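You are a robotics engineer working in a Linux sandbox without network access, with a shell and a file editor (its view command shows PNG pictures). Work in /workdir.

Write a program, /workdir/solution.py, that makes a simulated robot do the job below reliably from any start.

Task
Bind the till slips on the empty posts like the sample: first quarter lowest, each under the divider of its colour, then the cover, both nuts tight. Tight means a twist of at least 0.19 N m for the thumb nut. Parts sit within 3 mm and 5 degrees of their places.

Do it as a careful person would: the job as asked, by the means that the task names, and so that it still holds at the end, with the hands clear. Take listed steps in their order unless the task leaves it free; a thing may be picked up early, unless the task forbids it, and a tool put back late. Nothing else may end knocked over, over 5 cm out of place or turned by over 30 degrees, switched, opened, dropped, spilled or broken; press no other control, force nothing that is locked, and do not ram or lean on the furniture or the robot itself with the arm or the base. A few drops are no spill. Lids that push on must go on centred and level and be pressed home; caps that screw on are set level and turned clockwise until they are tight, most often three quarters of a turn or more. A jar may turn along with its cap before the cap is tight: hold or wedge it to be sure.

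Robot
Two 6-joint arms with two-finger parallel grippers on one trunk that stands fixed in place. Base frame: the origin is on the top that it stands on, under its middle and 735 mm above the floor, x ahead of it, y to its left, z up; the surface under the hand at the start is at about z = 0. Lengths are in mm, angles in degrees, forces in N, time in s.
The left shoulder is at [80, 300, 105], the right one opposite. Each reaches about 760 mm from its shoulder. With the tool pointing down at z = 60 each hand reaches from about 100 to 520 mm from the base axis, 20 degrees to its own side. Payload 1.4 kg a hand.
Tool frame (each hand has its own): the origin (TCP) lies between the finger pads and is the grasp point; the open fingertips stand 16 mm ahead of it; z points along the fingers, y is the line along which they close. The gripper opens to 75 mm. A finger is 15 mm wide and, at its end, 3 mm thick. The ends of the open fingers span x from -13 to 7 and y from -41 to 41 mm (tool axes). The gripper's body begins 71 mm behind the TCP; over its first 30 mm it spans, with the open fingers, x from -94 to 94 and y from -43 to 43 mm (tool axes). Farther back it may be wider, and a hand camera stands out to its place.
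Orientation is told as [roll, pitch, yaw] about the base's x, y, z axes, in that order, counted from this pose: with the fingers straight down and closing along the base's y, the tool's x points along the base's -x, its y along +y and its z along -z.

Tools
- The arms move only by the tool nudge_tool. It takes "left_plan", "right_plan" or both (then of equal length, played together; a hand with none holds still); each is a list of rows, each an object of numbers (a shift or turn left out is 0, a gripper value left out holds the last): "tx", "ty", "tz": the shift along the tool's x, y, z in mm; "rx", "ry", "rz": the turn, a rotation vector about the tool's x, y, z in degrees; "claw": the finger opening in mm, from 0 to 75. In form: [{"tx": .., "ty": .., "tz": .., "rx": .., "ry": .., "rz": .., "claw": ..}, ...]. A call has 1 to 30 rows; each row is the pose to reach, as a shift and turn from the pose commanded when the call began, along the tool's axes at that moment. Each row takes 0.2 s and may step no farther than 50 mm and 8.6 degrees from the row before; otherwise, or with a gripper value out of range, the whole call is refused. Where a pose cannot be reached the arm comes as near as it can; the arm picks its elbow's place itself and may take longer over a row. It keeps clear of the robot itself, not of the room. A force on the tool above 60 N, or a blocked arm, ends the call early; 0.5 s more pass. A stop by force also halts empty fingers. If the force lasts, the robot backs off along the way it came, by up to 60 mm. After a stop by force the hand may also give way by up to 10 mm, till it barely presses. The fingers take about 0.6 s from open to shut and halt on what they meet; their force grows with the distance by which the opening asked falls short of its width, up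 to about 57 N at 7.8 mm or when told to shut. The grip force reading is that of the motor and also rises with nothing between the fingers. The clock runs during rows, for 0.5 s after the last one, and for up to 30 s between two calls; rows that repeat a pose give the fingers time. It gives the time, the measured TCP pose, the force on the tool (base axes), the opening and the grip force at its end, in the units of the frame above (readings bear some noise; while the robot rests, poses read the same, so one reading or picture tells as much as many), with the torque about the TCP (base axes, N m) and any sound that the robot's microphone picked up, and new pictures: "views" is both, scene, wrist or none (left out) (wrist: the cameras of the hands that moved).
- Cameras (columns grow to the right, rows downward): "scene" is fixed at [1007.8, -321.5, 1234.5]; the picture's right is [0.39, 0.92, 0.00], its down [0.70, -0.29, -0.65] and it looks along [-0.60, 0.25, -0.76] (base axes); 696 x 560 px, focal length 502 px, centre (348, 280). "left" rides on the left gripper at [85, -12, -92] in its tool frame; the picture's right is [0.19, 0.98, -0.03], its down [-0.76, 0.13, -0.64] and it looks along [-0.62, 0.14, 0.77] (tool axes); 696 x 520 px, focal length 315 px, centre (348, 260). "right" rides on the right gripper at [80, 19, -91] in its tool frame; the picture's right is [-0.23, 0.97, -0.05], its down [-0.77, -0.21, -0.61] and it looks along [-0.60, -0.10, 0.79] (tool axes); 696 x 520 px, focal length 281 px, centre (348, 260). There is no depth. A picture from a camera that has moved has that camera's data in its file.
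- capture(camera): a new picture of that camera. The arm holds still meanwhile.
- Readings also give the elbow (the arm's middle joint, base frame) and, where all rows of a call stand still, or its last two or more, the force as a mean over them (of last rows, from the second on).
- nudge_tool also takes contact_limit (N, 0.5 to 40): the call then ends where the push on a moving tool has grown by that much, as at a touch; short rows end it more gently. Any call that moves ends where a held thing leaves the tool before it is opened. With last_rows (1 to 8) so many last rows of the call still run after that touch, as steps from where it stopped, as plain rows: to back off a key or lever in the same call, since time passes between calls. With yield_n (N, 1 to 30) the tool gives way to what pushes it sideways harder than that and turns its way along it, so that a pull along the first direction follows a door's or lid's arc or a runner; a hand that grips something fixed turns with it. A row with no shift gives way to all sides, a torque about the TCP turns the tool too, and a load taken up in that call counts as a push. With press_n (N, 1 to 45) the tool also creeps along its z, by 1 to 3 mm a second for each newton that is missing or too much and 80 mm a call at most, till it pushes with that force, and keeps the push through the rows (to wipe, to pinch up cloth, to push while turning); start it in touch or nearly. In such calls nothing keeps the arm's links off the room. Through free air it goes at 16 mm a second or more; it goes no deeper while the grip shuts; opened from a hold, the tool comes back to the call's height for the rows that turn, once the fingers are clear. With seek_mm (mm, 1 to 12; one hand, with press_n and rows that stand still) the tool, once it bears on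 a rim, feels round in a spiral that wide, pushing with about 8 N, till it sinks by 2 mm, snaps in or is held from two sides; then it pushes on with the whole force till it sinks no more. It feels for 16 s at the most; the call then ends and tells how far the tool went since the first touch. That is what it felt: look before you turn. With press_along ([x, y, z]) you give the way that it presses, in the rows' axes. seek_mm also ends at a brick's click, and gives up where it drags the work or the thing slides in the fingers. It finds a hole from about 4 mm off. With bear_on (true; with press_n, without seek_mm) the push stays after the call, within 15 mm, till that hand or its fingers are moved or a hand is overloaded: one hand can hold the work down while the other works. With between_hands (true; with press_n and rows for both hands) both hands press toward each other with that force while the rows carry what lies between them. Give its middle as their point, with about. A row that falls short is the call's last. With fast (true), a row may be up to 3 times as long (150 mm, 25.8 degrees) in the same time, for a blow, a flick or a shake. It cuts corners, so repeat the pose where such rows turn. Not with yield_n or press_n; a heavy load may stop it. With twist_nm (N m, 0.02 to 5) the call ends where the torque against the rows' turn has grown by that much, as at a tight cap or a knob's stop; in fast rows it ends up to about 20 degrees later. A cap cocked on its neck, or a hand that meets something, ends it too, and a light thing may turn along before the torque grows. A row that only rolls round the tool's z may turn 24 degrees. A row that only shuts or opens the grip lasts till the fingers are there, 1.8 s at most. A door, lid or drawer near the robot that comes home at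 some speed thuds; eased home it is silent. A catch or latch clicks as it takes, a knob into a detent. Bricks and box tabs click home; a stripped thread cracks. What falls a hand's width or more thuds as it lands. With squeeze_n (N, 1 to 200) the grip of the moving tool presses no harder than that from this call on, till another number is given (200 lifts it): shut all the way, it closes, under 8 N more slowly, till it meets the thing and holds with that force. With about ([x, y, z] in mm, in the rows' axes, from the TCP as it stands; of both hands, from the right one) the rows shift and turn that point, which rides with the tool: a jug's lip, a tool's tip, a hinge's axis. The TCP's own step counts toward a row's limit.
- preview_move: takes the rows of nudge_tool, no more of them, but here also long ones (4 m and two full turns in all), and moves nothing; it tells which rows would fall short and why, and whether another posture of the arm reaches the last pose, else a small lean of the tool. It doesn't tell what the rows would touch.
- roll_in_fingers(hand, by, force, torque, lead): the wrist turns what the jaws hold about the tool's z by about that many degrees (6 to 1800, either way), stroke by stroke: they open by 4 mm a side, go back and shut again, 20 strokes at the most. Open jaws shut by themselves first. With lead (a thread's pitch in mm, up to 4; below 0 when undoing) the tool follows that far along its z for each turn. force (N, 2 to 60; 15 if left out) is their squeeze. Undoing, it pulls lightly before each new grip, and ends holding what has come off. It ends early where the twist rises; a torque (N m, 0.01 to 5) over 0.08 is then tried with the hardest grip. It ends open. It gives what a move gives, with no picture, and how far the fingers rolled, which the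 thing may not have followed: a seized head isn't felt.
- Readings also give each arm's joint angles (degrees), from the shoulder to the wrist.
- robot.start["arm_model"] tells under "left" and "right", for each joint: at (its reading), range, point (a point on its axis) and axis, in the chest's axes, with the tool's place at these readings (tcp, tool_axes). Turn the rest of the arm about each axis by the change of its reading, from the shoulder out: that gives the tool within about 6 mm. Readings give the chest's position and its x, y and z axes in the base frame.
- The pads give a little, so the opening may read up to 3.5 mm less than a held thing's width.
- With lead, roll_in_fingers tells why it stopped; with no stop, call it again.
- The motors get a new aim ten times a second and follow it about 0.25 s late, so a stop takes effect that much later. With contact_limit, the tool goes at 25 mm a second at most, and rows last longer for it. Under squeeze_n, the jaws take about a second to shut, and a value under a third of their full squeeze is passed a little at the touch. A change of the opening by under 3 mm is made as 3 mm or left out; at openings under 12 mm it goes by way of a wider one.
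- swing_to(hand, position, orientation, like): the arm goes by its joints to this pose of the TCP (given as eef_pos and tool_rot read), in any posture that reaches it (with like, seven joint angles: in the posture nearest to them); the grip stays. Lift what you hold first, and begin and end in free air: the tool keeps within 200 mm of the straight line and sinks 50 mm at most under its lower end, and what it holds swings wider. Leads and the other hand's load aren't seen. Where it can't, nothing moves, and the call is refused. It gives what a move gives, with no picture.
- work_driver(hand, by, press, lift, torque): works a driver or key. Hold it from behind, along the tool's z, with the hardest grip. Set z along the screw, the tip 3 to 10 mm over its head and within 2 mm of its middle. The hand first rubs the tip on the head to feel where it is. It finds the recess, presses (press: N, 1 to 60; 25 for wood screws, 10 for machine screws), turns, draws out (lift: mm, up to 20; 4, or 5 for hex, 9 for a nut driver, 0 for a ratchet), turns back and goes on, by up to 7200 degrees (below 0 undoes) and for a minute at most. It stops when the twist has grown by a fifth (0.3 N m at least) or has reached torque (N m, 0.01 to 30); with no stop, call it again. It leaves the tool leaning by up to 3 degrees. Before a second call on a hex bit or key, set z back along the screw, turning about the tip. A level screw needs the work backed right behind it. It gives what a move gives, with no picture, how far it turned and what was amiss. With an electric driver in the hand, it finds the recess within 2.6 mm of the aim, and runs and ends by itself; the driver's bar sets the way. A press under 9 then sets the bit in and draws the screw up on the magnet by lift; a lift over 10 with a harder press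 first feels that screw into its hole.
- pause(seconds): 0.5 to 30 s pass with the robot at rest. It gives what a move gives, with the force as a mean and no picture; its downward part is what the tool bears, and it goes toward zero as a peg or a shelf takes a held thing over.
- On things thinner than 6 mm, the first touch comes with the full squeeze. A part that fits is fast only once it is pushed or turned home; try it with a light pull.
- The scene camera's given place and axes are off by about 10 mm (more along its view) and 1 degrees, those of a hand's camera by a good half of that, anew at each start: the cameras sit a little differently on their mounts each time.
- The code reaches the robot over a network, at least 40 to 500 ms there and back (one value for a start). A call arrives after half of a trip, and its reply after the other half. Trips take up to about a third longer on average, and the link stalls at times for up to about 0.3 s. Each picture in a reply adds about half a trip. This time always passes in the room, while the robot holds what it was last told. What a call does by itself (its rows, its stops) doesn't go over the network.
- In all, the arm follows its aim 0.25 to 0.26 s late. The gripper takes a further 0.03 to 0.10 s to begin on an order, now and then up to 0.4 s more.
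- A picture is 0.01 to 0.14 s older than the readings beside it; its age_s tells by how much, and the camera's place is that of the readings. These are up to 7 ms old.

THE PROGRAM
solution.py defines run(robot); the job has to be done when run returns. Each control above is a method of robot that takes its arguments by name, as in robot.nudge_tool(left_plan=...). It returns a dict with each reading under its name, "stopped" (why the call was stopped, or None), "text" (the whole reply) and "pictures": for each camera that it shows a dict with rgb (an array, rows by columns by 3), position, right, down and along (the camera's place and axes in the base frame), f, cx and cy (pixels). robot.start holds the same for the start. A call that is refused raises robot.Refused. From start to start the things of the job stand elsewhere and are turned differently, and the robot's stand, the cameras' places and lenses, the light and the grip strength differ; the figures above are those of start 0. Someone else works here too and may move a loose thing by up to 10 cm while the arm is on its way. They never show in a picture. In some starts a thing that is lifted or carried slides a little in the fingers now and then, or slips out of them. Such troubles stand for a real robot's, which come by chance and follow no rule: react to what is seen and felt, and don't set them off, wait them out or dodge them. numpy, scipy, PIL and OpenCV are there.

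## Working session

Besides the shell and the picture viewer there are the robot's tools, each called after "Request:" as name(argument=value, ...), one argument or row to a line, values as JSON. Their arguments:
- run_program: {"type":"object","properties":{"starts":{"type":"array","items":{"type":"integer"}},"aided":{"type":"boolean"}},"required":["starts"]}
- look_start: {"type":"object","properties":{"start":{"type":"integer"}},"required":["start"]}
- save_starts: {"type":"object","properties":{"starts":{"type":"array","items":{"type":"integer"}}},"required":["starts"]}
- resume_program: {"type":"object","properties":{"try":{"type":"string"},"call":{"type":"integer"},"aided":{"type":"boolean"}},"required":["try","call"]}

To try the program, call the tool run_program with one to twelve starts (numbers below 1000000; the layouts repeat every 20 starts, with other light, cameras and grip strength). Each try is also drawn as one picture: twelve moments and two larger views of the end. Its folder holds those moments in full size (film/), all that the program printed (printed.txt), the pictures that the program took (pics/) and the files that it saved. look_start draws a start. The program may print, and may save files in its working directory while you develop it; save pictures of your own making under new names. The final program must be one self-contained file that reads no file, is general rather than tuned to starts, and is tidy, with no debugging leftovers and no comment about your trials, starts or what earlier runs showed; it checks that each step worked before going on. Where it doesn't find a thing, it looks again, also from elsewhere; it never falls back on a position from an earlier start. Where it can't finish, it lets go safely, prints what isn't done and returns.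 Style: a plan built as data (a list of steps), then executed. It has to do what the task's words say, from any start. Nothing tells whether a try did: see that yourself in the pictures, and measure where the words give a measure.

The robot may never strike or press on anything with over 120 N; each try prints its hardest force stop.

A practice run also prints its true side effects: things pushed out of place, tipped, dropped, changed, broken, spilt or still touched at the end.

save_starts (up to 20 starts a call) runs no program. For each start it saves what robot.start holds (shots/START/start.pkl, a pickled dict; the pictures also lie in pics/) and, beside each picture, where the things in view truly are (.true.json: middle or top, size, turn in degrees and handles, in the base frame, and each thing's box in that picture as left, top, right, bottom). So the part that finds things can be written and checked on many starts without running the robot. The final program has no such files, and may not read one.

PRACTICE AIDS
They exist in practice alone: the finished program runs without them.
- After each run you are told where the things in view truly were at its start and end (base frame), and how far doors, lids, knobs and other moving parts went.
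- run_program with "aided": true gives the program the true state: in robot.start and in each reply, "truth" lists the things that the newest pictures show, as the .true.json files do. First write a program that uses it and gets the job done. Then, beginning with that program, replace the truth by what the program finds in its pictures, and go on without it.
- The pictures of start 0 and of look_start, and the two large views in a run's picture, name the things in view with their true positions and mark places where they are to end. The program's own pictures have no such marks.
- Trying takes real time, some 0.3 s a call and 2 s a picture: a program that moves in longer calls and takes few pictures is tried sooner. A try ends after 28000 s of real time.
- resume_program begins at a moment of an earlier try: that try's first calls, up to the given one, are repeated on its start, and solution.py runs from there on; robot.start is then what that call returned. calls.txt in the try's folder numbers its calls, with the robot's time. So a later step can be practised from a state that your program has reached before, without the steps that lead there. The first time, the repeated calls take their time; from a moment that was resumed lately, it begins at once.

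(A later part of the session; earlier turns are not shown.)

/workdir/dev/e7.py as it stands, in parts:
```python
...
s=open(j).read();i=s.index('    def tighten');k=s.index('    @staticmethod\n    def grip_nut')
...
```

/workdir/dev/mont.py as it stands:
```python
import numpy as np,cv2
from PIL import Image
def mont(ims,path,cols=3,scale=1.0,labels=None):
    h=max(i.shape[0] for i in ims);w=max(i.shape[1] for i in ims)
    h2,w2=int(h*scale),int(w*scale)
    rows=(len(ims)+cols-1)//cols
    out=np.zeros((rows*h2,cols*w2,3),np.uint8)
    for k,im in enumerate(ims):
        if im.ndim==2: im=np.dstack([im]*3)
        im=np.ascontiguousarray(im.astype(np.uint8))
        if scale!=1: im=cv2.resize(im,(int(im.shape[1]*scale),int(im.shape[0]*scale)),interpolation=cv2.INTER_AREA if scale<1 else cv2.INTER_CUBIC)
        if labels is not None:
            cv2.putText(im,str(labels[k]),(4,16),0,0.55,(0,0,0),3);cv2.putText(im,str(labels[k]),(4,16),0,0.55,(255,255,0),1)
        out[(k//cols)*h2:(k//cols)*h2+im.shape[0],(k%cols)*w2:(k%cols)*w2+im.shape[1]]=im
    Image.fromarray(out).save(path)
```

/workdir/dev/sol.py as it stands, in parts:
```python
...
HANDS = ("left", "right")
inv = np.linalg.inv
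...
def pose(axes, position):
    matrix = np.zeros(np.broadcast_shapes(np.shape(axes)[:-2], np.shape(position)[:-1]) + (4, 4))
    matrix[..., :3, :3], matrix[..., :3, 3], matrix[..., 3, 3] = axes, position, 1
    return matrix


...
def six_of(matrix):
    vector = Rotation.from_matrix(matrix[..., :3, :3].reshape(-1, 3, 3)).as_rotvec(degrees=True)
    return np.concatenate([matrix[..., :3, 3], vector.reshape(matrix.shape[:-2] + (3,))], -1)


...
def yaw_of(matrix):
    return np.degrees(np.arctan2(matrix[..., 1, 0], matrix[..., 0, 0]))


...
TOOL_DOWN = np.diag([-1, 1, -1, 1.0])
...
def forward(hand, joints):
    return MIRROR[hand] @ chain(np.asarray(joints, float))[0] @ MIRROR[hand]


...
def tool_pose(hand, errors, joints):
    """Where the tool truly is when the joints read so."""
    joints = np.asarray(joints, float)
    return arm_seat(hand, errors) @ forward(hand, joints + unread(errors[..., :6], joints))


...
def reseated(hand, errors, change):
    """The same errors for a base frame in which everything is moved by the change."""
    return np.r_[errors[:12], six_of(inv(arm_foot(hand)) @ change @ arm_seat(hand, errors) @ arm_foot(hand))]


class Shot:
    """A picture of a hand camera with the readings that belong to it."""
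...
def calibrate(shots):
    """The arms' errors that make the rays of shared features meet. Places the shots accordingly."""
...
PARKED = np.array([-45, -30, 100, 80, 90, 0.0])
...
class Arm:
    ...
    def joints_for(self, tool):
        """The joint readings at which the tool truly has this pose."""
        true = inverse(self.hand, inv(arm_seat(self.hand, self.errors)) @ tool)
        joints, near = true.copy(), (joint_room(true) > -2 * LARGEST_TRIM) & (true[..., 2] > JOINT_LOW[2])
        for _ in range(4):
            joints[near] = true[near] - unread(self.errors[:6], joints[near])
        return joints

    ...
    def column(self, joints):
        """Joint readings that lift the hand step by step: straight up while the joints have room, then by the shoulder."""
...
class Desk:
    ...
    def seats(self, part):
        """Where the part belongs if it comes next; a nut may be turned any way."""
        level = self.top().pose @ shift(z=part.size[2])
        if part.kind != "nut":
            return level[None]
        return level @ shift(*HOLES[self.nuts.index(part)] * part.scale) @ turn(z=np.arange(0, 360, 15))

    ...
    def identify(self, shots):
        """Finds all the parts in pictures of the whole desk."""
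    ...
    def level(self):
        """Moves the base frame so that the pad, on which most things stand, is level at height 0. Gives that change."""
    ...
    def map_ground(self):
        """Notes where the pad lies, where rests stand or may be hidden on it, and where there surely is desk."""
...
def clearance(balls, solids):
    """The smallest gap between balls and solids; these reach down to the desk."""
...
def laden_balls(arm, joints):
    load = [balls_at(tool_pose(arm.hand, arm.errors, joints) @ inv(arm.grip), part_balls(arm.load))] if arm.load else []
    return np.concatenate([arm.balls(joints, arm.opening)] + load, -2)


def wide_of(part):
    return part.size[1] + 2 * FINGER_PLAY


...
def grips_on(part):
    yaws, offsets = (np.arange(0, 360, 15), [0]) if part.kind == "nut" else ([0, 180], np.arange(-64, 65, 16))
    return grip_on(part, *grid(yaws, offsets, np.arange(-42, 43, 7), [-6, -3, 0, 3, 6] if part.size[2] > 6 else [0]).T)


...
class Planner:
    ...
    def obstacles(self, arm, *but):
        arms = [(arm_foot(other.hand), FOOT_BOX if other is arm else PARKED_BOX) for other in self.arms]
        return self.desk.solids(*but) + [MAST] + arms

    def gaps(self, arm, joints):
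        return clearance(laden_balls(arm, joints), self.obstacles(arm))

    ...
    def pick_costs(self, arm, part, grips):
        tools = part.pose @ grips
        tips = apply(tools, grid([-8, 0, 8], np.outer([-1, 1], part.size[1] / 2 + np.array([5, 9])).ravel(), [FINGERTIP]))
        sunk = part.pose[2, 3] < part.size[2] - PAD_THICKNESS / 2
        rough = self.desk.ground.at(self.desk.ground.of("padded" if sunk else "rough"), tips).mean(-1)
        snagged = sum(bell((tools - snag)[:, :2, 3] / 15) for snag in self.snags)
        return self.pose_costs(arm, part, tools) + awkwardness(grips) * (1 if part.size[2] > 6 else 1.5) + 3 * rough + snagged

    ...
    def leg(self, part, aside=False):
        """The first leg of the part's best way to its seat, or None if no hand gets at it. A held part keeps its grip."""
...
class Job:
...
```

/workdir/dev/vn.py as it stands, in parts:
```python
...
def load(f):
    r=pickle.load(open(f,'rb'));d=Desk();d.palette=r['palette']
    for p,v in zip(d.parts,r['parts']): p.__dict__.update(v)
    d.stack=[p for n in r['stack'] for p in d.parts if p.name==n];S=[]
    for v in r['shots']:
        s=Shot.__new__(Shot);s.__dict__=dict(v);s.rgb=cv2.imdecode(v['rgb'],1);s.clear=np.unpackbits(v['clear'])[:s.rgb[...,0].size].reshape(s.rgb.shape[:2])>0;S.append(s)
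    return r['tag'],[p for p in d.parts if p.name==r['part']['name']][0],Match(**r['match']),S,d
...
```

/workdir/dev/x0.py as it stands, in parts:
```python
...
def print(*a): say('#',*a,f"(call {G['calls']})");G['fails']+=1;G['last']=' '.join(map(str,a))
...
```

```bash
cd /workdir; cat src/50_desk.py; cat dev/t37.py; cat dev/plan.sh
```

```text
# ---------------------------------------------------------------- what lies where

QUARTERS = ("yellow", "green", "blue", "pink")
SIGN_BOX = np.array([[-70, 32, -70], [70, 112, 50.0]])       # where the sign stands, seen from the sample
POST_BOX = np.array([[-POST_RADIUS, -POST_RADIUS, -POST_HEIGHT], [POST_RADIUS, POST_RADIUS, 0]])
PAD_THICKNESS = 3.6


def overlap(first, second, margin=0.0):
    """Points of the first part's face that lie over or under the second part."""
    points = apply(first.pose, grid(*(np.linspace(low, high, count) for low, high, count in zip(*first.box, (40, 15, 1)))))
    local = apply(inv(second.pose), points)[:, :2]
    return points[((local > second.box[0, :2] - margin) & (local < second.box[1, :2] + margin)).all(1)]


def same_way(first, second):
    return (inv(first) @ second)[0, 0] > 0


def same_place(first, second):
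    between = inv(first) @ second
    return abs(between[0, 3]) < 60 and abs(between[1, 3]) < 20 and abs(between[0, 0]) > 0.95


class Desk:
    """The parts and the fixed things around them."""

    def __init__(self):
        self.bundles = [Part(f"{colour} bundle", "bundle", colour) for colour in QUARTERS]
        self.dividers = [Part(f"{colour} divider", "divider", colour, TAB_PITCH * (1.5 - k)) for k, colour in enumerate(QUARTERS)]
        self.cover, self.back, self.sample = (Part(kind, kind, "red") for kind in ("cover", "back", "sample"))
        self.nuts = [Part(f"{which} nut", "nut", "brown") for which in ("first", "second")]
        self.parts = [self.sample, self.back, *self.dividers, *self.bundles, self.cover, *self.nuts]
        self.palette, self.neutral, self.ground = {}, {}, None
        self.stack = [self.back]                             # the back and what is on its posts

    def tips(self):
        return self.back.pose @ shift(*((HOLES + [0, 0, POST_HEIGHT]) * self.back.scale).T)

    def top(self):
        return [part for part in self.stack if part.kind != "nut"][-1]

    def seats(self, part):
        """Where the part belongs if it comes next; a nut may be turned any way."""
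        level = self.top().pose @ shift(z=part.size[2])
        if part.kind != "nut":
            return level[None]
        return level @ shift(*HOLES[self.nuts.index(part)] * part.scale) @ turn(z=np.arange(0, 360, 15))

    def lying_on(self, part):
        """The loose parts that lie on this one."""
        return [other for other in self.parts[2:] if other is not part and other not in self.stack
                and np.sum(apply(inv(part.pose), overlap(other, part))[:, 2] > other.size[2] / 2) > 2]

    def solids(self, *but):
        """Pose and box of all that is known to stand on the desk."""
        found = [(part.pose, part.box) for part in self.parts if part.pose is not None and part not in but and not part.held]
        if self.back.pose is not None:
            found += [(tip, POST_BOX * self.back.scale) for tip in self.tips()]
        return found + [(self.sample.pose, SIGN_BOX)] * (self.sample.pose is not None)

    def learn_light(self, shots):
        """Takes each camera's cast from the dark pad, and then the table's tint."""
        light = []
        for hand in HANDS:
            views = [shot.top_view(np.eye(4), (130, -300), 4, (95, 200)) for shot in shots if shot.hand == hand]
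            values = np.vstack([image[quality > 0.3] for image, quality in views])
            level = values.max(1)
            self.neutral[hand] = np.median(tint(values[(level > 35) & (level < 125) & (norm(tint(values), axis=1) < 0.25)]), 0)
            light.append(tint(values[(level > 140) & (level < 253)]) - self.neutral[hand])
        self.palette = dict(TINTS, table=(*np.median(np.vstack(light), 0), 0.03))
        for shot in shots:
            shot.neutral = self.neutral[shot.hand]

    def taken(self, part, frame):
        """Whether something that could be mistaken for the part is known to lie there."""
        hidden = self.stack if part.threaded else self.stack[:self.stack.index(self.top())]
        others = [other for other in self.parts if other.pose is not None and not other.held and other not in [part, *hidden]]
        if part.kind != "nut":
            return any(same_place(other.pose, frame) for other in others if other.kind != "nut" and (
                norm(other.tint - part.tint) < 0.45 or other in self.stack or part.kind == "bundle" and other is self.cover))
        solids = [(other.pose, other.box) for other in others if other in (*self.nuts, self.sample, self.dividers[0])]
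        spots = [(apply(inv(place), frame[None, :3, 3])[0, :2], box[:, :2])
                 for place, box in solids + [(tip, 4 * POST_BOX) for tip in self.tips()]]
        return any((np.clip(spot, *box) == spot).all() for spot, box in spots)

    def matches(self, part, colours, shots, count, growth=0.01):
        """Good fits of the part at the most promising free places of a colour map, the best first."""
        starts = islice((start for start in colours.candidates(part) if not self.taken(part, start)), count)
        found = [locate(part, start, shots, self.solids(part), growth) for start in starts]
        return sorted([match for match in found if match.score > 0.1 and match.share() > 0.45
                       and match.suits(part) and not self.taken(part, match.pose)], key=lambda match: -match.score)

    def identify(self, shots):
        """Finds all the parts in pictures of the whole desk."""
        for part in self.parts:
            part.pose, part.scale = None, 1.0
            part.tint = np.array(TINTS["pale" if part.kind == "bundle" else part.colour][:2])
        self.learn_light(shots)
        high = TopView(shots, self.palette, DESK, 56, [])
        self.settle(self.sample, [match for match in self.matches(self.sample, high, shots, 4, 4) if match.pose[2, 3] > 38])
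        low, scales = TopView(shots, self.palette, DESK, 9, self.solids()), []
        for part in self.dividers[2::-1]:
            scales.append(self.settle(part, self.matches(part, low, shots, 2, 4)).scale)
            for other in self.parts:
                other.scale = float(np.median(scales))
        self.settle(self.back, [match for match in self.matches(self.back, low, shots, 3)
                                if label_contrast(self.back, match.pose, shots, self.solids()) < 0.5])
        self.settle(self.cover, self.matches(self.cover, low, shots, 3))
        self.name_pale_plates(low, shots)
        for nut in self.nuts:
            self.settle(nut, [match for match in self.matches(nut, low, shots, 15) if match.pose[2, 3] < 38])
        scale = np.median([self.refit(part, shots, 2).scale for part in self.bundles + self.dividers])
        for part in self.parts:
            part.scale = float(scale)
            part.pose = self.refit(part, shots).pose
        self.ground = low

    def level(self):
        """Moves the base frame so that the pad, on which most things stand, is level at height 0. Gives that change."""
        feet = np.vstack([apply(part.pose, grid(part.box[:, 0] / 2 * (part.kind == "bundle"), [0], part.box[:1, 2]))
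                          for part in [self.sample, self.back] * 2 + self.bundles + self.nuts])
        tilts = turn(*grid(*[np.arange(-2.5, 2.5, 0.04)] * 2).T)
        heights = apply(tilts, feet)[..., 2]
        pad = heights[:, :8].mean(1)
        best = np.argmax(np.sum(1 / (1 + ((heights - pad[:, None]) / 0.8) ** 2), 1))
        change = shift(z=-pad[best]) @ tilts[best]
        for part in self.parts:
            part.pose = change @ part.pose if LEANS[part.kind] > 1 else upright(change @ part.pose)
        return change

    def map_ground(self):
        """Notes where the pad lies, where rests stand or may be hidden on it, and where there surely is desk."""
        def hull(cells):
            return cv2.fillConvexPoly(np.zeros_like(bare), cv2.convexHull(np.int32(cells[:, ::-1])), 1)

        ground = self.ground
        bare = np.float32(ground.of("pad") > 0.5)
        bare[:22] = 0                                        # the arms' base plates are as dark as the pad
        padded = np.float32(ndimage.binary_fill_holes(cv2.morphologyEx(bare, cv2.MORPH_CLOSE, disc(25))))
        for part in self.parts:
            corners = apply(part.pose, grid(*(part.box + [[-6, -6, 0], [6, 6, 0]]).T))
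            if corners[:, 2].max() < part.size[2] + 3:
                bare = np.maximum(bare, hull(ground.cells(corners)))
        among = hull(ground.cells(np.array([part.pose for part in self.parts] + [*map(arm_foot, HANDS)])[:, :3, 3])) > 0
        wood = ndimage.binary_erosion(ground.of("table", "cream", "pink") > 0.6, disc(10))
        wood = among | ndimage.binary_propagation(wood & (ndimage.distance_transform_edt(~among) < 50), mask=wood)
        rough = cv2.morphologyEx(padded * (1 - bare), cv2.MORPH_OPEN, disc(1))
        ground.layers.update(padded=padded, rough=rough, desk=hull(np.argwhere(wood)))

    @staticmethod
    def settle(part, matches):
        if not matches:
            raise Trouble(f"the {part.name} is not to be seen")
        part.pose = matches[0].pose
        return matches[0]

    def name_pale_plates(self, colours, shots):
        """Tells the four bundles and the pink divider apart by how their tints and their print differ."""
        parts, plates = self.bundles + self.dividers[3:], []
        found = self.matches(parts[0], colours, shots, 8) + self.matches(parts[4], colours, shots, 2)
        for match in sorted(found, key=lambda match: -match.score):
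            spots = apply(match.pose, grid([-55, -45, -35, 35, 45, 55], [-15, -5, 5], [0]) * match.scale)
            bare = colours.at(colours.of("pale", "pink", "cream", "table"), spots) + 1e-6
            if not any(same_place(match.pose, frame) for frame, _ in plates):
                plates.append((match.pose, np.r_[match.tint, np.average(colours.at(colours.of("print"), spots), weights=bare)]))
        if len(plates) < 5:
            raise Trouble("not all the bundles and dividers are to be seen")
        usual = np.array([(*SLIP_TINTS[colour], 1) for colour in QUARTERS] + [(*TINTS["pink"][:2], 0)])
        order = min(permutations(plates[:5]), key=lambda row: np.var(([looks for _, looks in row] - usual) * [1, 1, 0.3], 0).sum())
        for part, (frame, looks) in zip(parts, order):
            part.pose, part.tint = frame, looks[:2]
        self.palette["pink"] = (*parts[4].tint, TINTS["pink"][2])

    def refit(self, part, shots, growth=0.01):
        views, lean = best_shots(shots, part.pose, part.size / 2), LEANS[part.kind] / 2
        return fit(part, part.pose, views, self.solids(part), (4, 4, 3, lean, lean, 3, growth), (4, 2, 1.5, 1))

    def confirm(self, part, shots):
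        """Corrects the part's pose from close pictures. Tells whether it is still about where it was."""
        lean = LEANS[part.kind] / 4 if part not in self.stack else 0.01
        for reach in (6, 9) if part.kind == "nut" else (6, 15):
            match = fit(part, part.pose, shots, self.solids(part), (reach - 1, reach - 1, reach / 4, lean, lean, 4, 0.01),
                        [step for step in (15, 12, 9, 6, 4, 3, 2, 1.5, 1) if step <= reach])
            if part.kind != "nut" and part not in self.stack:
                other_way = fit(part, match.pose @ turn(z=180), shots, self.solids(part), (2, 2, 1, 0.5, 0.5, 1, 0.01),
                                (3, 2, 1.5, 1))
                match = other_way if other_way.score > match.score + 0.15 else match
            note("confirm", part, match, shots, self)   #DEV
            if match.firm(part):
                self.move(part, match.pose)
                return True
        return False

    def gap_under(self, nut, shots):
        """How high a nut stands above its seat; infinite if it is not seen on its post."""
        seat = self.seats(nut)[0]
        match = fit(nut, shift(z=THREAD / 2) @ seat, best_shots(shots, seat, nut.size / 2), self.solids(nut),
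                    (1.5, 1.5, 3, 0.01, 0.01, 0.01, 0.01), (4, 3, 2, 1.5, 1))
        note("gap", nut, match, shots, self, seat)   #DEV
        return (match.pose - seat)[2, 3] if match.firm(nut) and norm((match.pose - seat)[:2, 3]) < 3 else np.inf

    def sits(self, part, shots):
        """Tells whether a part that was last known over its seat is seen on it. If so, it belongs to the file."""
        seat = self.seats(part)[0]
        if part.threaded or norm((part.pose - seat)[:2, 3]) > 15:
            return False
        shots = best_shots(shots, seat, part.size / 2)
        if part.kind == "nut":
            if not self.confirm(self.cover, shots) or self.gap_under(part, shots) > 2 * THREAD:
                return False
            part.pose = self.seats(part)[0]
            self.stack += [part] * (part not in self.stack)
            return True
        bound = replace(part, threaded=True)
        match = fit(bound, seat, shots, self.solids(part), (5, 5, 1.5, 0.01, 0.01, 4, 0.01), (6, 4, 3, 2, 1.5, 1))
        note("sits", bound, match, shots, self, seat)   #DEV
        part.threaded = match.firm(bound) and match.suits(part) and abs((match.pose - seat)[2, 3]) < 3.5
        if part.threaded:
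            part.pose = seat
            self.stack.append(part)
            self.move(part, match.pose)
        return part.threaded

    def find_again(self, part, shots):
        """Searches pictures for a part that has moved; a nut may have fallen on the cover. Tells whether it was found."""
        nut, top = part.kind == "nut", self.top()
        for height in [9] * (part is not top) + [top.pose[2, 3] + nut * part.size[2]] * (nut or part is top):
            colours = TopView(shots, self.palette, DESK, height, [(self.sample.pose, box) for box in (self.sample.box, SIGN_BOX)])
            found = [match for match in self.matches(part, colours, shots, 12 if nut else 4)
                     if match.firm(part) and abs(match.pose[2, 3] - height) < (5 if part is top else 25)]
            if found:
                best = max(found, key=lambda match: match.score - 4 * norm(match.tint - part.tint) * (not nut))
                note("found", part, best, shots, self)   #DEV
                if nut and part in self.stack:
                    self.stack.remove(part)
                backward = part is top and part is not self.cover and not same_way(part.pose, best.pose)
                self.move(part, best.pose @ turn(z=180 * backward))      # with its holes filled, a plate fits either way round
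                return True
        return False

    def move(self, part, frame):
        """Notes a part's new pose; what is on the posts moves as one."""
        if part not in self.stack:
            part.pose = frame
            return
        change = upright(frame) @ inv(part.pose)
        for plate in self.stack:
            plate.pose = change @ plate.pose

from vn import *
import json,os
R='/workdir/runs/046_start713548/pics/'
def pic(n): return dict(json.load(open(R+n+'.json')),rgb=cv2.imread(R+n+'.png')[...,::-1])
class Rb: start=pickle.load(open('/workdir/shots/713548/start.pkl','rb'))
job=Job(Rb);A=dict(zip(HANDS,job.arms))
def shot(n,op=75):
    a=A[n.split('_')[1]];s=Shot(a.hand,pic(n),a.mount,op,0,a.errors);s.neutral=job.desk.neutral.get(a.hand);return s
if not os.path.exists('s713.pkl'):
    S=[shot(n[:-4]) for n in sorted(os.listdir(R)) if n.endswith('png') and 0<int(n[:3])<66]
    e=calibrate(S);job.desk.identify(S);c=job.desk.level();pickle.dump((job.desk,{h:reseated(h,e[h],c) for h in HANDS}),open('s713.pkl','wb'))
d,e=pickle.load(open('s713.pkl','rb'));job.desk=d
for h in HANDS: A[h].errors=e[h]
N=[]
def note(tag,p,m,S,*a):
    if tag=='held': return
    sides=np.abs(p.outline()[:,4])>.7;N.append((p,m,S));nm=p.outline()[:,3:5]
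    print(tag,p.name,six_of(inv(a[1] if len(a)>1 else p.pose)@m.pose),f"sh {m.share(sides):.2f} {m.share(~sides):.2f}",[(int(m.found[s].sum()),int(m.seen[s].sum())) for s in np.c_[nm,-nm].T>.9],m.firm(p))
sol.note=note
def look(n,p=None,op=75):
    a=A[n.split('_')[1]];p=p if a.hand=='left' else None;s=shot(n,p.size[1]-1 if p else op);a.shot=lambda:s;a.load=p
    if p:
        if a.grip is None:
            ms=[fit(p,s.tool@inv(g),[s],[],(8,3,4,5,8,4,.01),(10,7,5,3,2,1.5,1)) for g in grip_on(p,*grid([0,180],[-16,0,16],[-7,0,7],[0]).T)]
            a.grip=inv(max(ms,key=lambda m:m.score).pose)@s.tool
        p.held=True;p.pose=s.tool@inv(a.grip)
    return job.look(a)
b,v=d.bundles[0],d.dividers[0]
d.confirm(d.back,[look(n,b) for n in('098_left','101_left')]);b.held=False;A['left'].grip=None;b.pose=d.seats(b)[0]
d.sits(b,[look('111_left',op=wide_of(b))])
d.confirm(b,[look(n,v) for n in('146_left','148_left')]);p,m,S=N[-1];mont([draw(p,m,s) for s in S],'/workdir/v/a.png',2,.9,[1,2])
d.find_again(b,[look(n,v) for n in'150_left 153_left 155_left 157_left 161_right 163_right'.split()]);print(yaw_of(d.back.pose))
cd /workdir; python3 dev/t15.py "$@" > /tmp/o.txt; python3 - <<'EOF'
import re
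for l in open('/tmp/o.txt'):
    x=l.strip().split(' | ');y='|'.join(s for s in x[1:] if re.search(r'!!|SHOVE|\((1[3-9]|[2-9]\d)\)',s))
    if y: print(x[0],y)
EOF
```

```bash
cd /workdir; ls runs/049_start867939; cat runs/049_start867939/printed.txt; ls runs/049_start867939/pics | wc -l; ls runs/049_start867939/pics | grep png | tr '\n' ' '; wc -l runs/049_start867939/calls.txt; tail -30 runs/049_start867939/calls.txt | cut -c1-200
```

```text
calls.txt
film
film.png
pics
printed.txt
solution.py
bind the blue divider: the right arm finds no free way
bind the blue divider: the right arm finds no free way
bind the blue divider: the right arm finds no free way
bind the blue divider: the right arm finds no free way
bind the blue divider: the right arm finds no free way
bind the blue divider: the right arm finds no free way
bind the blue divider: the right arm finds no free way
bind the blue divider: the right arm finds no free way
not done: bind the blue divider; bind the pink bundle; bind the pink divider; bind the cover; set the first nut on its post; run the first nut down; tighten the first nut; set the second nut on its post; run the second nut down; tighten the second nut
100
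000_left.png 000_right.png 000_scene.png 014_left.png 016_left.png 019_left.png 021_left.png 024_left.png 026_left.png 029_left.png 032_left.png 034_left.png 037_left.png 041_right.png 043_right.png 046_right.png 048_right.png 051_right.png 053_right.png 056_right.png 059_right.png 061_right.png 064_right.png 069_left.png 077_left.png 080_left.png 082_left.png 093_left.png 096_left.png 104_left.png 107_left.png 109_left.png 121_left.png 124_left.png 132_left.png 135_left.png 137_left.png 147_left.png 152_right.png 161_right.png 173_left.png 181_left.png 183_left.png 185_left.png 195_left.png 199_left.png 206_left.png 208_left.png 211_left.png 220_left.png 187 runs/049_start867939/calls.txt
158 345.6 s nudge_tool
159 348.5 s nudge_tool
160 349.8 s nudge_tool
161 350.9 s nudge_tool
162 352.3 s nudge_tool
163 353.4 s nudge_tool
164 358.1 s nudge_tool
165 359.0 s nudge_tool
166 360.1 s nudge_tool
167 361.5 s nudge_tool
168 364.3 s nudge_tool
169 365.7 s nudge_tool
170 367.4 s nudge_tool
171 369.1 s nudge_tool
172 370.6 s nudge_tool
173 371.6 s nudge_tool
174 375.4 s nudge_tool
175 376.5 s nudge_tool
176 379.0 s nudge_tool
177 380.1 s nudge_tool
178 382.0 s nudge_tool
179 383.3 s nudge_tool
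180 386.0 s nudge_tool
181 388.9 s nudge_tool
182 391.6 s nudge_tool
183 392.6 s nudge_tool
184 393.8 s nudge_tool
185 395.2 s nudge_tool
186 396.3 s nudge_tool
187 401.9 s nudge_tool
```

Request:
save_starts(
  starts=[867939],
)

```text
shots/867939: start.pkl, pics/000_scene.true.json, pics/000_right.true.json, pics/000_left.true.json
```

```bash
cd /workdir; cat dev/t15.py; cat dev/vn.py; cat dev/build.sh; cat dev/x0.py | head -80
```

```text
import sys,pickle,time,os,traceback;sys.path.insert(0,'/workdir/dev')
os.environ['OMP_NUM_THREADS']='1';os.environ['OPENBLAS_NUM_THREADS']='1'
from sol import *
from mont import mont
def tilt_of(m): return np.degrees(np.arccos(np.clip(m[...,2,2],-1,1)))
cv2.setNumThreads(1)
def load(n):
    _,e,truth=pickle.load(open(f'/workdir/dev/cal/{n}.pkl','rb'));d,_=pickle.load(open(f'/workdir/dev/cal/desk{n}.pkl','rb'))
    d.stack=[d.back];d.map_ground();arms=[]
    for h in HANDS:
        a=Arm.__new__(Arm);a.hand=h;a.errors=reseated(h,e[h],d.change);a.load=a.grip=None;a.opening=75;a.aim=forward(h,PARKED);arms.append(a)
    return d,arms,Planner(d,arms)
def gs(g): return f"{apply(g,[[0,0,16]])[0,0]:.0f}/{np.degrees(np.arcsin(g[2,0])):.0f}"+('r' if abs(g[2,1])>.02 else '')
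def one(n):
    d,arms,P=load(n);out=f'{n}';g=d.ground;t=time.time()
    im=(np.dstack([g.of('rough'),g.of('desk')*.4,g.of('padded')*.6])*255).astype(np.uint8)
    def draw(p,c): cv2.polylines(im,[cv2.convexHull(np.int32((apply(p.pose,grid(*p.box.T))[:,:2]-g.corner)[:,::-1]/2))],True,c)
    for p in d.parts: draw(p,(255,255,255))
    def go(a,T,k):
        q=a.column(a.joints_for(T))[k];P.route(a,q);a.aim=forward(a.hand,q)
    def move(p,aside):
        nonlocal out
        for o in d.lying_on(p): move(o,True)
        out+=' | '+p.name[0]+p.kind[0].upper()+'*'*aside
        for k in range(4):
            L=P.leg(p,aside)
            if not L or (n==103 and p.name=='pink bundle' and k==0):
                a,s,e=P.shove(p);out+=f" SHOVE {a.hand} {s[:3,3].round()} {e[:3,3].round()} lean {180-tilt_of(s):.0f} {a.joints_for(s).round()}";go(a,s,6);p.pose=shift(*unit((e-s)[:3,3])*40)@p.pose;continue
            a=L.arm;out+=f" {a.hand[0].upper()}{gs(L.grip)}"+(f"({L.cost:.0f})" if L.cost>8 else '')
            go(a,p.pose@L.grip,0);a.load,a.grip,p.held=p,L.grip,True;go(a,L.place@L.grip,14 if L.last else 0);a.load=None;p.held=False
            p.pose=L.place
            if not L.last: draw(p,(255,255,0))
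            if L.last or aside: return
    for p in [x for pair in zip(d.bundles,d.dividers) for x in pair]+[d.cover]+d.nuts:
        try: move(p,False)
        except Trouble as x: out+=f' !!{x}';arms[0].load=arms[1].load=None
        p.pose=d.seats(p)[0];d.stack.append(p)
        if p.kind=='nut':
            try: a,G=P.stroke(p);out+=f" S{a.hand[0]}{len(G)}/{180-tilt_of(G[0]):.0f}"
            except Trouble as x: out+=f' !!{x}'
    return out.replace('-0','0').replace('0/0','')+f' t={time.time()-t:.0f}',im[:,120:680]
if __name__=='__main__':
    from multiprocessing import Pool
    ns=list(map(int,sys.argv[1:])) or list(range(100,120));R=Pool(2).map(one,ns)
    for o,_ in R: print(o)
    mont([r[1] for r in R],'/workdir/v/a.png',4,.68,ns)
import pickle,sys,glob
sys.path.insert(0,'/workdir/dev')
import sol
from sol import *
from mont import mont
sol.note=lambda *a:None
np.set_printoptions(precision=1,suppress=True,linewidth=200,floatmode='fixed')
def load(f):
    r=pickle.load(open(f,'rb'));d=Desk();d.palette=r['palette']
    for p,v in zip(d.parts,r['parts']): p.__dict__.update(v)
    d.stack=[p for n in r['stack'] for p in d.parts if p.name==n];S=[]
    for v in r['shots']:
        s=Shot.__new__(Shot);s.__dict__=dict(v);s.rgb=cv2.imdecode(v['rgb'],1);s.clear=np.unpackbits(v['clear'])[:s.rgb[...,0].size].reshape(s.rgb.shape[:2])>0;S.append(s)
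    return r['tag'],[p for p in d.parts if p.name==r['part']['name']][0],Match(**r['match']),S,d
def draw(p,m,s):
    im=s.rgb.copy();im[~s.clear]=im[~s.clear]*.6+(0,0,70)
    for x,f,n in zip(s.project(apply(m.pose,p.outline()[:,:3]*p.scale)),m.found,m.seen):
        if n: cv2.circle(im,tuple(map(int,np.round(x))),2,(0,255,0) if f>n/2 else (255,0,0),-1)
    return im
if __name__=='__main__':
    ims=[];L=[]
    for a in sys.argv[1:]:
        if not a.isdigit(): run=sorted(glob.glob(f'/workdir/runs/*{a}'))[-1];continue
        t,p,m,S,d=load(f'{run}/n{int(a):03d}.pkl');ims+=[draw(p,m,s) for s in S[-2:]];L+=[f"{run[-8:]} {a} {t} {p.name}"]*len(S[-2:])
    mont(ims,'/workdir/v/a.png',2 if len(ims)<5 else 3,.9 if len(ims)<5 else .65,L)
#!/bin/bash
cd /workdir; cat src/*.py > dev/sol.py
if [ "$1" = final ]; then python3 - <<'P'
import glob
parts=['\n'.join(l for l in open(f).read().split('\n') if '#DEV' not in l).strip('\n') for f in sorted(glob.glob('/workdir/src/*.py'))]
open('/workdir/solution.py','w').write('\n\n\n'.join(parts)+'\n')
P
elif [ -n "$1" ]; then cat dev/sol.py "$@" > solution.py; fi


import pickle,os,hashlib,time,traceback,copy,builtins
np.set_printoptions(precision=1,suppress=True,linewidth=200,floatmode='fixed')
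LOG=[];G=dict(calls=0,truth={},fails=0)
def say(*a):
    with open('log.txt','a') as f: builtins.print(*a,file=f)
def print(*a): say('#',*a,f"(call {G['calls']})");G['fails']+=1;G['last']=' '.join(map(str,a))
def tilt_of(m): return np.degrees(np.arccos(np.clip(m[...,2,2],-1,1)))
def sh(s): return dict(s.__dict__,rgb=cv2.imencode('.png',s.rgb)[1],clear=np.packbits(s.clear))
def note(tag,part,x,*a):
    if isinstance(x,Match):
        sides=np.abs(part.outline()[:,4])>.7;d=a[1]
        say(f"{len(LOG):3d} {tag} {part.name}",six_of(inv(a[2] if len(a)>2 else part.pose)@x.pose),f"sh {x.share(sides):.2f} {x.share(~sides):.2f} n {x.seen.sum():.0f} dt {norm(x.tint-part.tint):.2f}",'' if x.firm(part) else 'NO')
        LOG.append(0);pickle.dump(dict(tag=tag,part=dict(part.__dict__),match=x.__dict__,shots=[sh(s) for s in a[0]],parts=[dict(p.__dict__) for p in d.parts],stack=[p.name for p in d.stack],palette=d.palette),open(f'n{len(LOG)-1:03d}.pkl','wb'))
    elif isinstance(x,Leg): say(f"    leg {part.name} {x.arm.hand} off {apply(x.grip,[[0,0,16]])[0,0]:.0f} lean {np.degrees(np.arcsin(x.grip[2,0])):.0f} roll {np.degrees(np.arcsin(x.grip[2,1])):.0f} last {x.last} cost {x.cost:.1f} at",part.pose[:3,3],f"call {G['calls']}")
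    else: say(f"    {tag} short {a[0]:.1f} at",six_of(inv(a[1])@x.tool)[:3],*[v[:3] for v in a[2:]],'F',x.reply[x.hand+'_ft_force'])
def save(job,f):
    d=job.desk;pickle.dump(([{k:v for k,v in a.__dict__.items() if k in('errors','mount','aim','aim_unsure','drift')} for a in job.arms],[p.__dict__ for p in d.parts],d.palette,d.neutral,[p.name for p in d.stack],G['survey']),open(f,'wb'))
def restore(job,f):
    d=job.desk;arms,parts,d.palette,d.neutral,st,G['survey']=pickle.load(open(f,'rb'));g,views=pickle.load(open(G['survey'],'rb'))
    for p,v in zip(d.parts+job.arms,parts+arms): p.__dict__.update(v)
    d.ground=TopView.__new__(TopView);d.ground.__dict__=g;d.stack=[p for n in st for p in d.parts if p.name==n]
    for h,q,v in views:
        s=Shot.__new__(Shot);s.__dict__=v;s.rgb=cv2.imdecode(v['rgb'],1);s.clear=np.unpackbits(v['clear'])[:s.rgb[...,0].size].reshape(s.rgb.shape[:2])>0;job.views.append((job.arms[HANDS.index(h)],q,s))
def remark(a,n):
    G['calls']+=1
    odd=[l for l in a.reply['text'].split('\n') if l and not l.startswith(('time_s','left_','right_','chest ')) and 'joints allow' not in l and '.png' not in l and 'mean' not in l[:40] and 'torque grew' not in l]
    miss=six_of(inv(a.aim)@forward(a.hand,a.joints))
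    if odd or (norm(miss[:3])>9 and not (a.load and a.load.kind=='nut')): say('    !',a.hand,a.reply['time_s'],'call',G['calls'],n,miss,a.joints,a.opening,' | '.join(odd)[:400])
    if a.reply.get('truth'): G['truth'][G['calls']]=a.reply['truth']
def turned(a,nut,tag):
    N=[x for x in a.reply.get('truth') or [] if x['name']=='thumb nut' and norm(x['centre'][:2]-nut.pose[:2,3])<25];B=[x['yaw'] for x in a.reply.get('truth') or [] if x['name']=='file cover']
    say('   ',tag,a.twist,'lag %.1f'%(inverse(a.hand,a.aim)-a.joints)[5],'hand %.1f'%yaw_of(a.tool),'nut',[x['yaw'] for x in N],'file',B,'F',a.reply[a.hand+'_ft_force'],bool(a.reply['stopped']),'call',G['calls'])
def verdict(robot):
    r=robot.nudge_tool(left_plan=[{}],views='scene');T=r.get('truth');out=f"t={r['time_s']:.0f} troubles {G['fails']-1}"
    if not T: return out
    by={x['name']:x for x in T};b=by['file back'];F=shift(*b['centre'])@turn(z=b['yaw']);bad=[];z=-99
    for n in [f'{c} {k}' for c in QUARTERS for k in('slip bundle','divider')]+['file cover']:
        if n not in by: bad.append(n+'?');continue
        x,y,h=apply(inv(F),[by[n]['centre']])[0];x-=6.5*('divider' in n)
        if np.hypot(x,y)>3 or abs((by[n]['yaw']-b['yaw']+180)%360-180)>4 or not(z==-99 or 1<h-z<8): bad.append(n)
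        z=h
    N=[apply(inv(F),[x['centre']])[0]-[0,0,z] for x in T if x['name']=='thumb nut']
    return out+f" bad {bad} nuts {np.round(N).astype(int).tolist()}"
_carry=carry_out
def carry_out(job,step):
    if step.title=='find the parts':
        try: return _carry(job,step)
        finally:
            G['survey']=os.path.abspath('survey.pkl');pickle.dump((job.desk.ground and job.desk.ground.__dict__,[(a.hand,q,sh(s)) for a,q,s in job.views]),open('survey.pkl','wb'))
            for p in job.desk.parts:
                if p.pose is not None: say('   ',p.name,p.pose[:3,3],yaw_of(p.pose).round(),tilt_of(p.pose).round(1),round(p.scale,3))
    if step.title.startswith(SKIP): return True
    say('##',step.title,'call',G['calls']);save(job,f"state{G['calls']}.pkl");return _carry(job,step)
_run=run
def run(robot):
    if robot.start.get('truth'): G['truth'][0]=robot.start['truth']
    try:
        if RESUME:
            folder,call,title=RESUME;G['calls']=call+1
            robot.start.update(robot.nudge_tool(left_plan=[{}],right_plan=[{}],views='wrist'))
            job=Job(robot);restore(job,f'/workdir/runs/{folder}/state{call}.pkl');plan=make_plan(job)
            ok=all(carry_out(job,s) for s in plan[[s.title for s in plan].index(title):]);print('done' if ok else 'not done')
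        else: _run(robot)
    except Exception: say(traceback.format_exc());G['last']='CRASH '+traceback.format_exc()[-200:]
    v=G['last'][:60+150*('CRASH' in G['last'])]+' | '+verdict(robot);say('VERDICT',v);builtins.print(v);pickle.dump(G['truth'],open('truth.pkl','wb'))
RESUME=None;SKIP=()
```

View /workdir/runs/049_start867939/film.png

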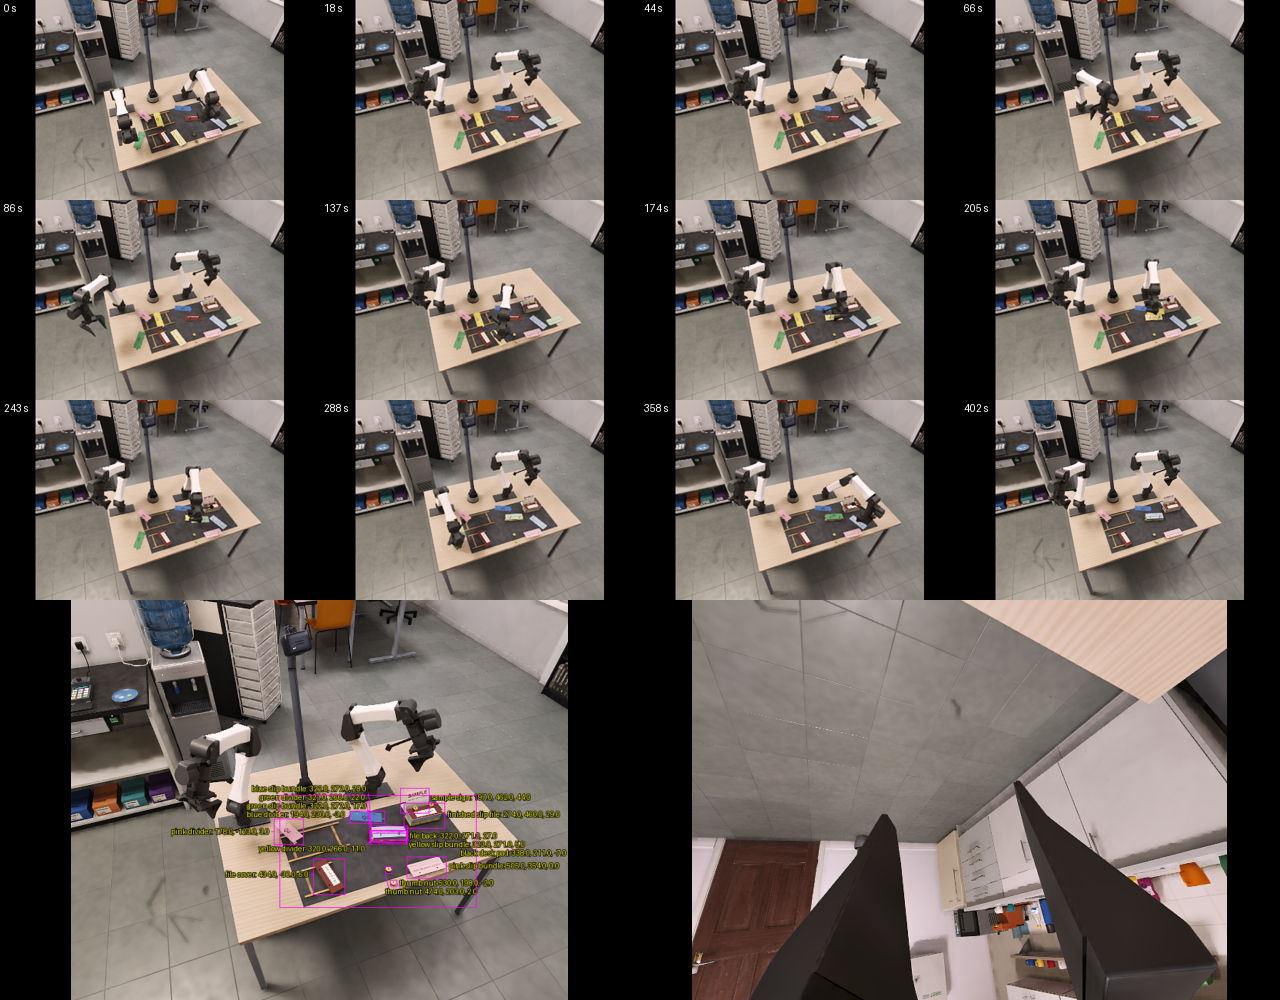

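```bash
cd /workdir/dev; bash build.sh; cat > t40.py <<'EOF'
from vn import *
import json,os
R='/workdir/runs/049_start867939/pics/'
def pic(n): return dict(json.load(open(R+n+'.json')),rgb=cv2.imread(R+n+'.png')[...,::-1])
class Rb: start=pickle.load(open('/workdir/shots/867939/start.pkl','rb'))
job=Job(Rb);A=dict(zip(HANDS,job.arms))
def shot(n,op=75):
    a=A[n.split('_')[1]];s=Shot(a.hand,pic(n),a.mount,op,0,a.errors);s.neutral=job.desk.neutral.get(a.hand);return s
if not os.path.exists('s867.pkl'):
    S=[shot(n[:-4]) for n in sorted(os.listdir(R)) if n.endswith('png') and 0<int(n[:3])<66]
    e=calibrate(S);job.desk.identify(S);c=job.desk.level();job.desk.map_ground();pickle.dump((job.desk,{h:reseated(h,e[h],c) for h in HANDS}),open('s867.pkl','wb'))
d,e=pickle.load(open('s867.pkl','rb'));job.desk=d;P=Planner(d,job.arms)
for h in HANDS: A[h].errors=e[h];A[h].aim=forward(h,PARKED)
for p in [d.bundles[0],d.dividers[0],d.bundles[1],d.dividers[1],d.bundles[2]]:
    p.pose=d.seats(p)[0];d.stack.append(p)
p=d.dividers[2]
if __name__=='__main__':
    print(p.pose[:3,3],yaw_of(p.pose))
    L=P.leg(p);a=L.arm;print(a.hand,L.cost,L.last,six_of(L.grip@inv(TOOL_DOWN)))
    q=a.joints_for(p.pose@L.grip);col=a.column(q)
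    for op in (wide_of(p),75):
        a.opening=op
        for k in range(0,len(col),3):
            B=laden_balls(a,col[k]);print(k,col[k],tool_pose(a.hand,a.errors,col[k])[:3,3],(B@[0,0,1,-1]).min().round(),np.array([clearance(B,[s]) for s in P.obstacles(a)[-4:]]),P.gaps(a,col[k]).round(1))
    for b in job.arms: c=P.pick_costs(b,p,grips_on(p));print(b.hand,np.isfinite(c).sum(),np.sort(c)[:10])
EOF
time python3 t40.py
```

```text
[189.3 224.5   2.9] 68.49174069144479
right 6.083555535866212 False [  9.5   0.0  15.1   0.0 -21.0   0.0]
0 [77.0 60.0 37.5 57.6 91.3  9.0] [192.6 233.4  18.0] 1.0 [84.5 18.7  8.3 51.8] 5.0
3 [77.0 58.5 37.5 57.6 91.3  9.0] [192.8 235.6  32.3] 16.0 [88.7 18.6  7.3 51.2] 7.3
6 [77.0 56.9 37.5 57.6 91.3  9.0] [192.8 237.4  46.8] 30.0 [95.1 18.7  6.6 50.7] 6.6
9 [77.0 55.4 37.5 57.6 91.3  9.0] [192.8 238.8  61.2] 45.0 [99.0 19.0  6.5 50.2] 6.5
12 [77.0 53.8 37.5 57.6 91.3  9.0] [192.7 239.8  75.7] 59.0 [99.0 19.6  6.9 49.8] 6.9
15 [77.0 52.2 37.5 57.6 91.3  9.0] [192.5 240.5  90.3] 74.0 [99.0 20.5  6.9 49.5] 6.9
18 [77.0 50.7 37.5 57.6 91.3  9.0] [192.2 240.7 104.8] 88.0 [99.0 21.7  6.2 49.3] 6.2
21 [77.0 49.1 37.5 57.6 91.3  9.0] [191.8 240.6 119.3] 103.0 [99.0 20.4  5.3 49.1] 5.3
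24 [77.0 47.5 37.5 57.6 91.3  9.0] [191.4 240.1 133.9] 117.0 [99.0 19.0  4.4 49.0] 4.4
27 [77.0 46.0 37.5 57.6 91.3  9.0] [190.9 239.2 148.4] 132.0 [99.0 17.8  3.4 49.0] 3.4
30 [77.0 44.4 37.5 57.6 91.3  9.0] [190.2 237.9 162.9] 146.0 [99.0 17.1  2.3 49.0] 2.3
33 [77.0 42.8 37.5 57.6 91.3  9.0] [189.5 236.2 177.4] 161.0 [99.0 16.8  1.2 49.2] 1.2
36 [77.0 41.3 37.5 57.6 91.3  9.0] [188.7 234.2 191.8] 175.0 [99.0 17.1 -0.1 49.3] -0.1
39 [77.0 39.7 37.5 57.6 91.3  9.0] [187.8 231.7 206.1] 181.0 [99.0 17.9 -1.4 49.6] -1.4
0 [77.0 60.0 37.5 57.6 91.3  9.0] [192.6 233.4  18.0] 1.0 [84.5 18.7  8.3 51.8] 8.3
3 [77.0 58.5 37.5 57.6 91.3  9.0] [192.8 235.6  32.3] 16.0 [88.7 18.6  7.3 51.2] 7.3
6 [77.0 56.9 37.5 57.6 91.3  9.0] [192.8 237.4  46.8] 30.0 [95.1 18.7  6.6 50.7] 6.6
9 [77.0 55.4 37.5 57.6 91.3  9.0] [192.8 238.8  61.2] 45.0 [99.0 19.0  6.5 50.2] 6.5
12 [77.0 53.8 37.5 57.6 91.3  9.0] [192.7 239.8  75.7] 59.0 [99.0 19.6  6.9 49.8] 6.9
15 [77.0 52.2 37.5 57.6 91.3  9.0] [192.5 240.5  90.3] 74.0 [99.0 20.5  6.9 49.5] 6.9
18 [77.0 50.7 37.5 57.6 91.3  9.0] [192.2 240.7 104.8] 88.0 [99.0 21.7  6.2 49.3] 6.2
21 [77.0 49.1 37.5 57.6 91.3  9.0] [191.8 240.6 119.3] 103.0 [99.0 20.4  5.3 49.1] 5.3
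24 [77.0 47.5 37.5 57.6 91.3  9.0] [191.4 240.1 133.9] 117.0 [99.0 19.0  4.4 49.0] 4.4
27 [77.0 46.0 37.5 57.6 91.3  9.0] [190.9 239.2 148.4] 132.0 [99.0 17.8  3.4 49.0] 3.4
30 [77.0 44.4 37.5 57.6 91.3  9.0] [190.2 237.9 162.9] 146.0 [99.0 17.1  2.3 49.0] 2.3
33 [77.0 42.8 37.5 57.6 91.3  9.0] [189.5 236.2 177.4] 161.0 [99.0 16.8  1.2 49.2] 1.2
36 [77.0 41.3 37.5 57.6 91.3  9.0] [188.7 234.2 191.8] 175.0 [99.0 17.1 -0.1 49.3] -0.1
39 [77.0 39.7 37.5 57.6 91.3  9.0] [187.8 231.7 206.1] 181.0 [99.0 17.9 -1.4 49.6] -1.4
left 13 [4.3 4.4 4.5 4.7 4.9 5.4 5.5 5.6 5.7 5.7]
right 13 [2.3 2.3 2.5 3.6 4.0 4.9 5.7 6.4 7.3 7.7]
real	0m35.939s
user	0m34.144s
sys	0m1.666s
```

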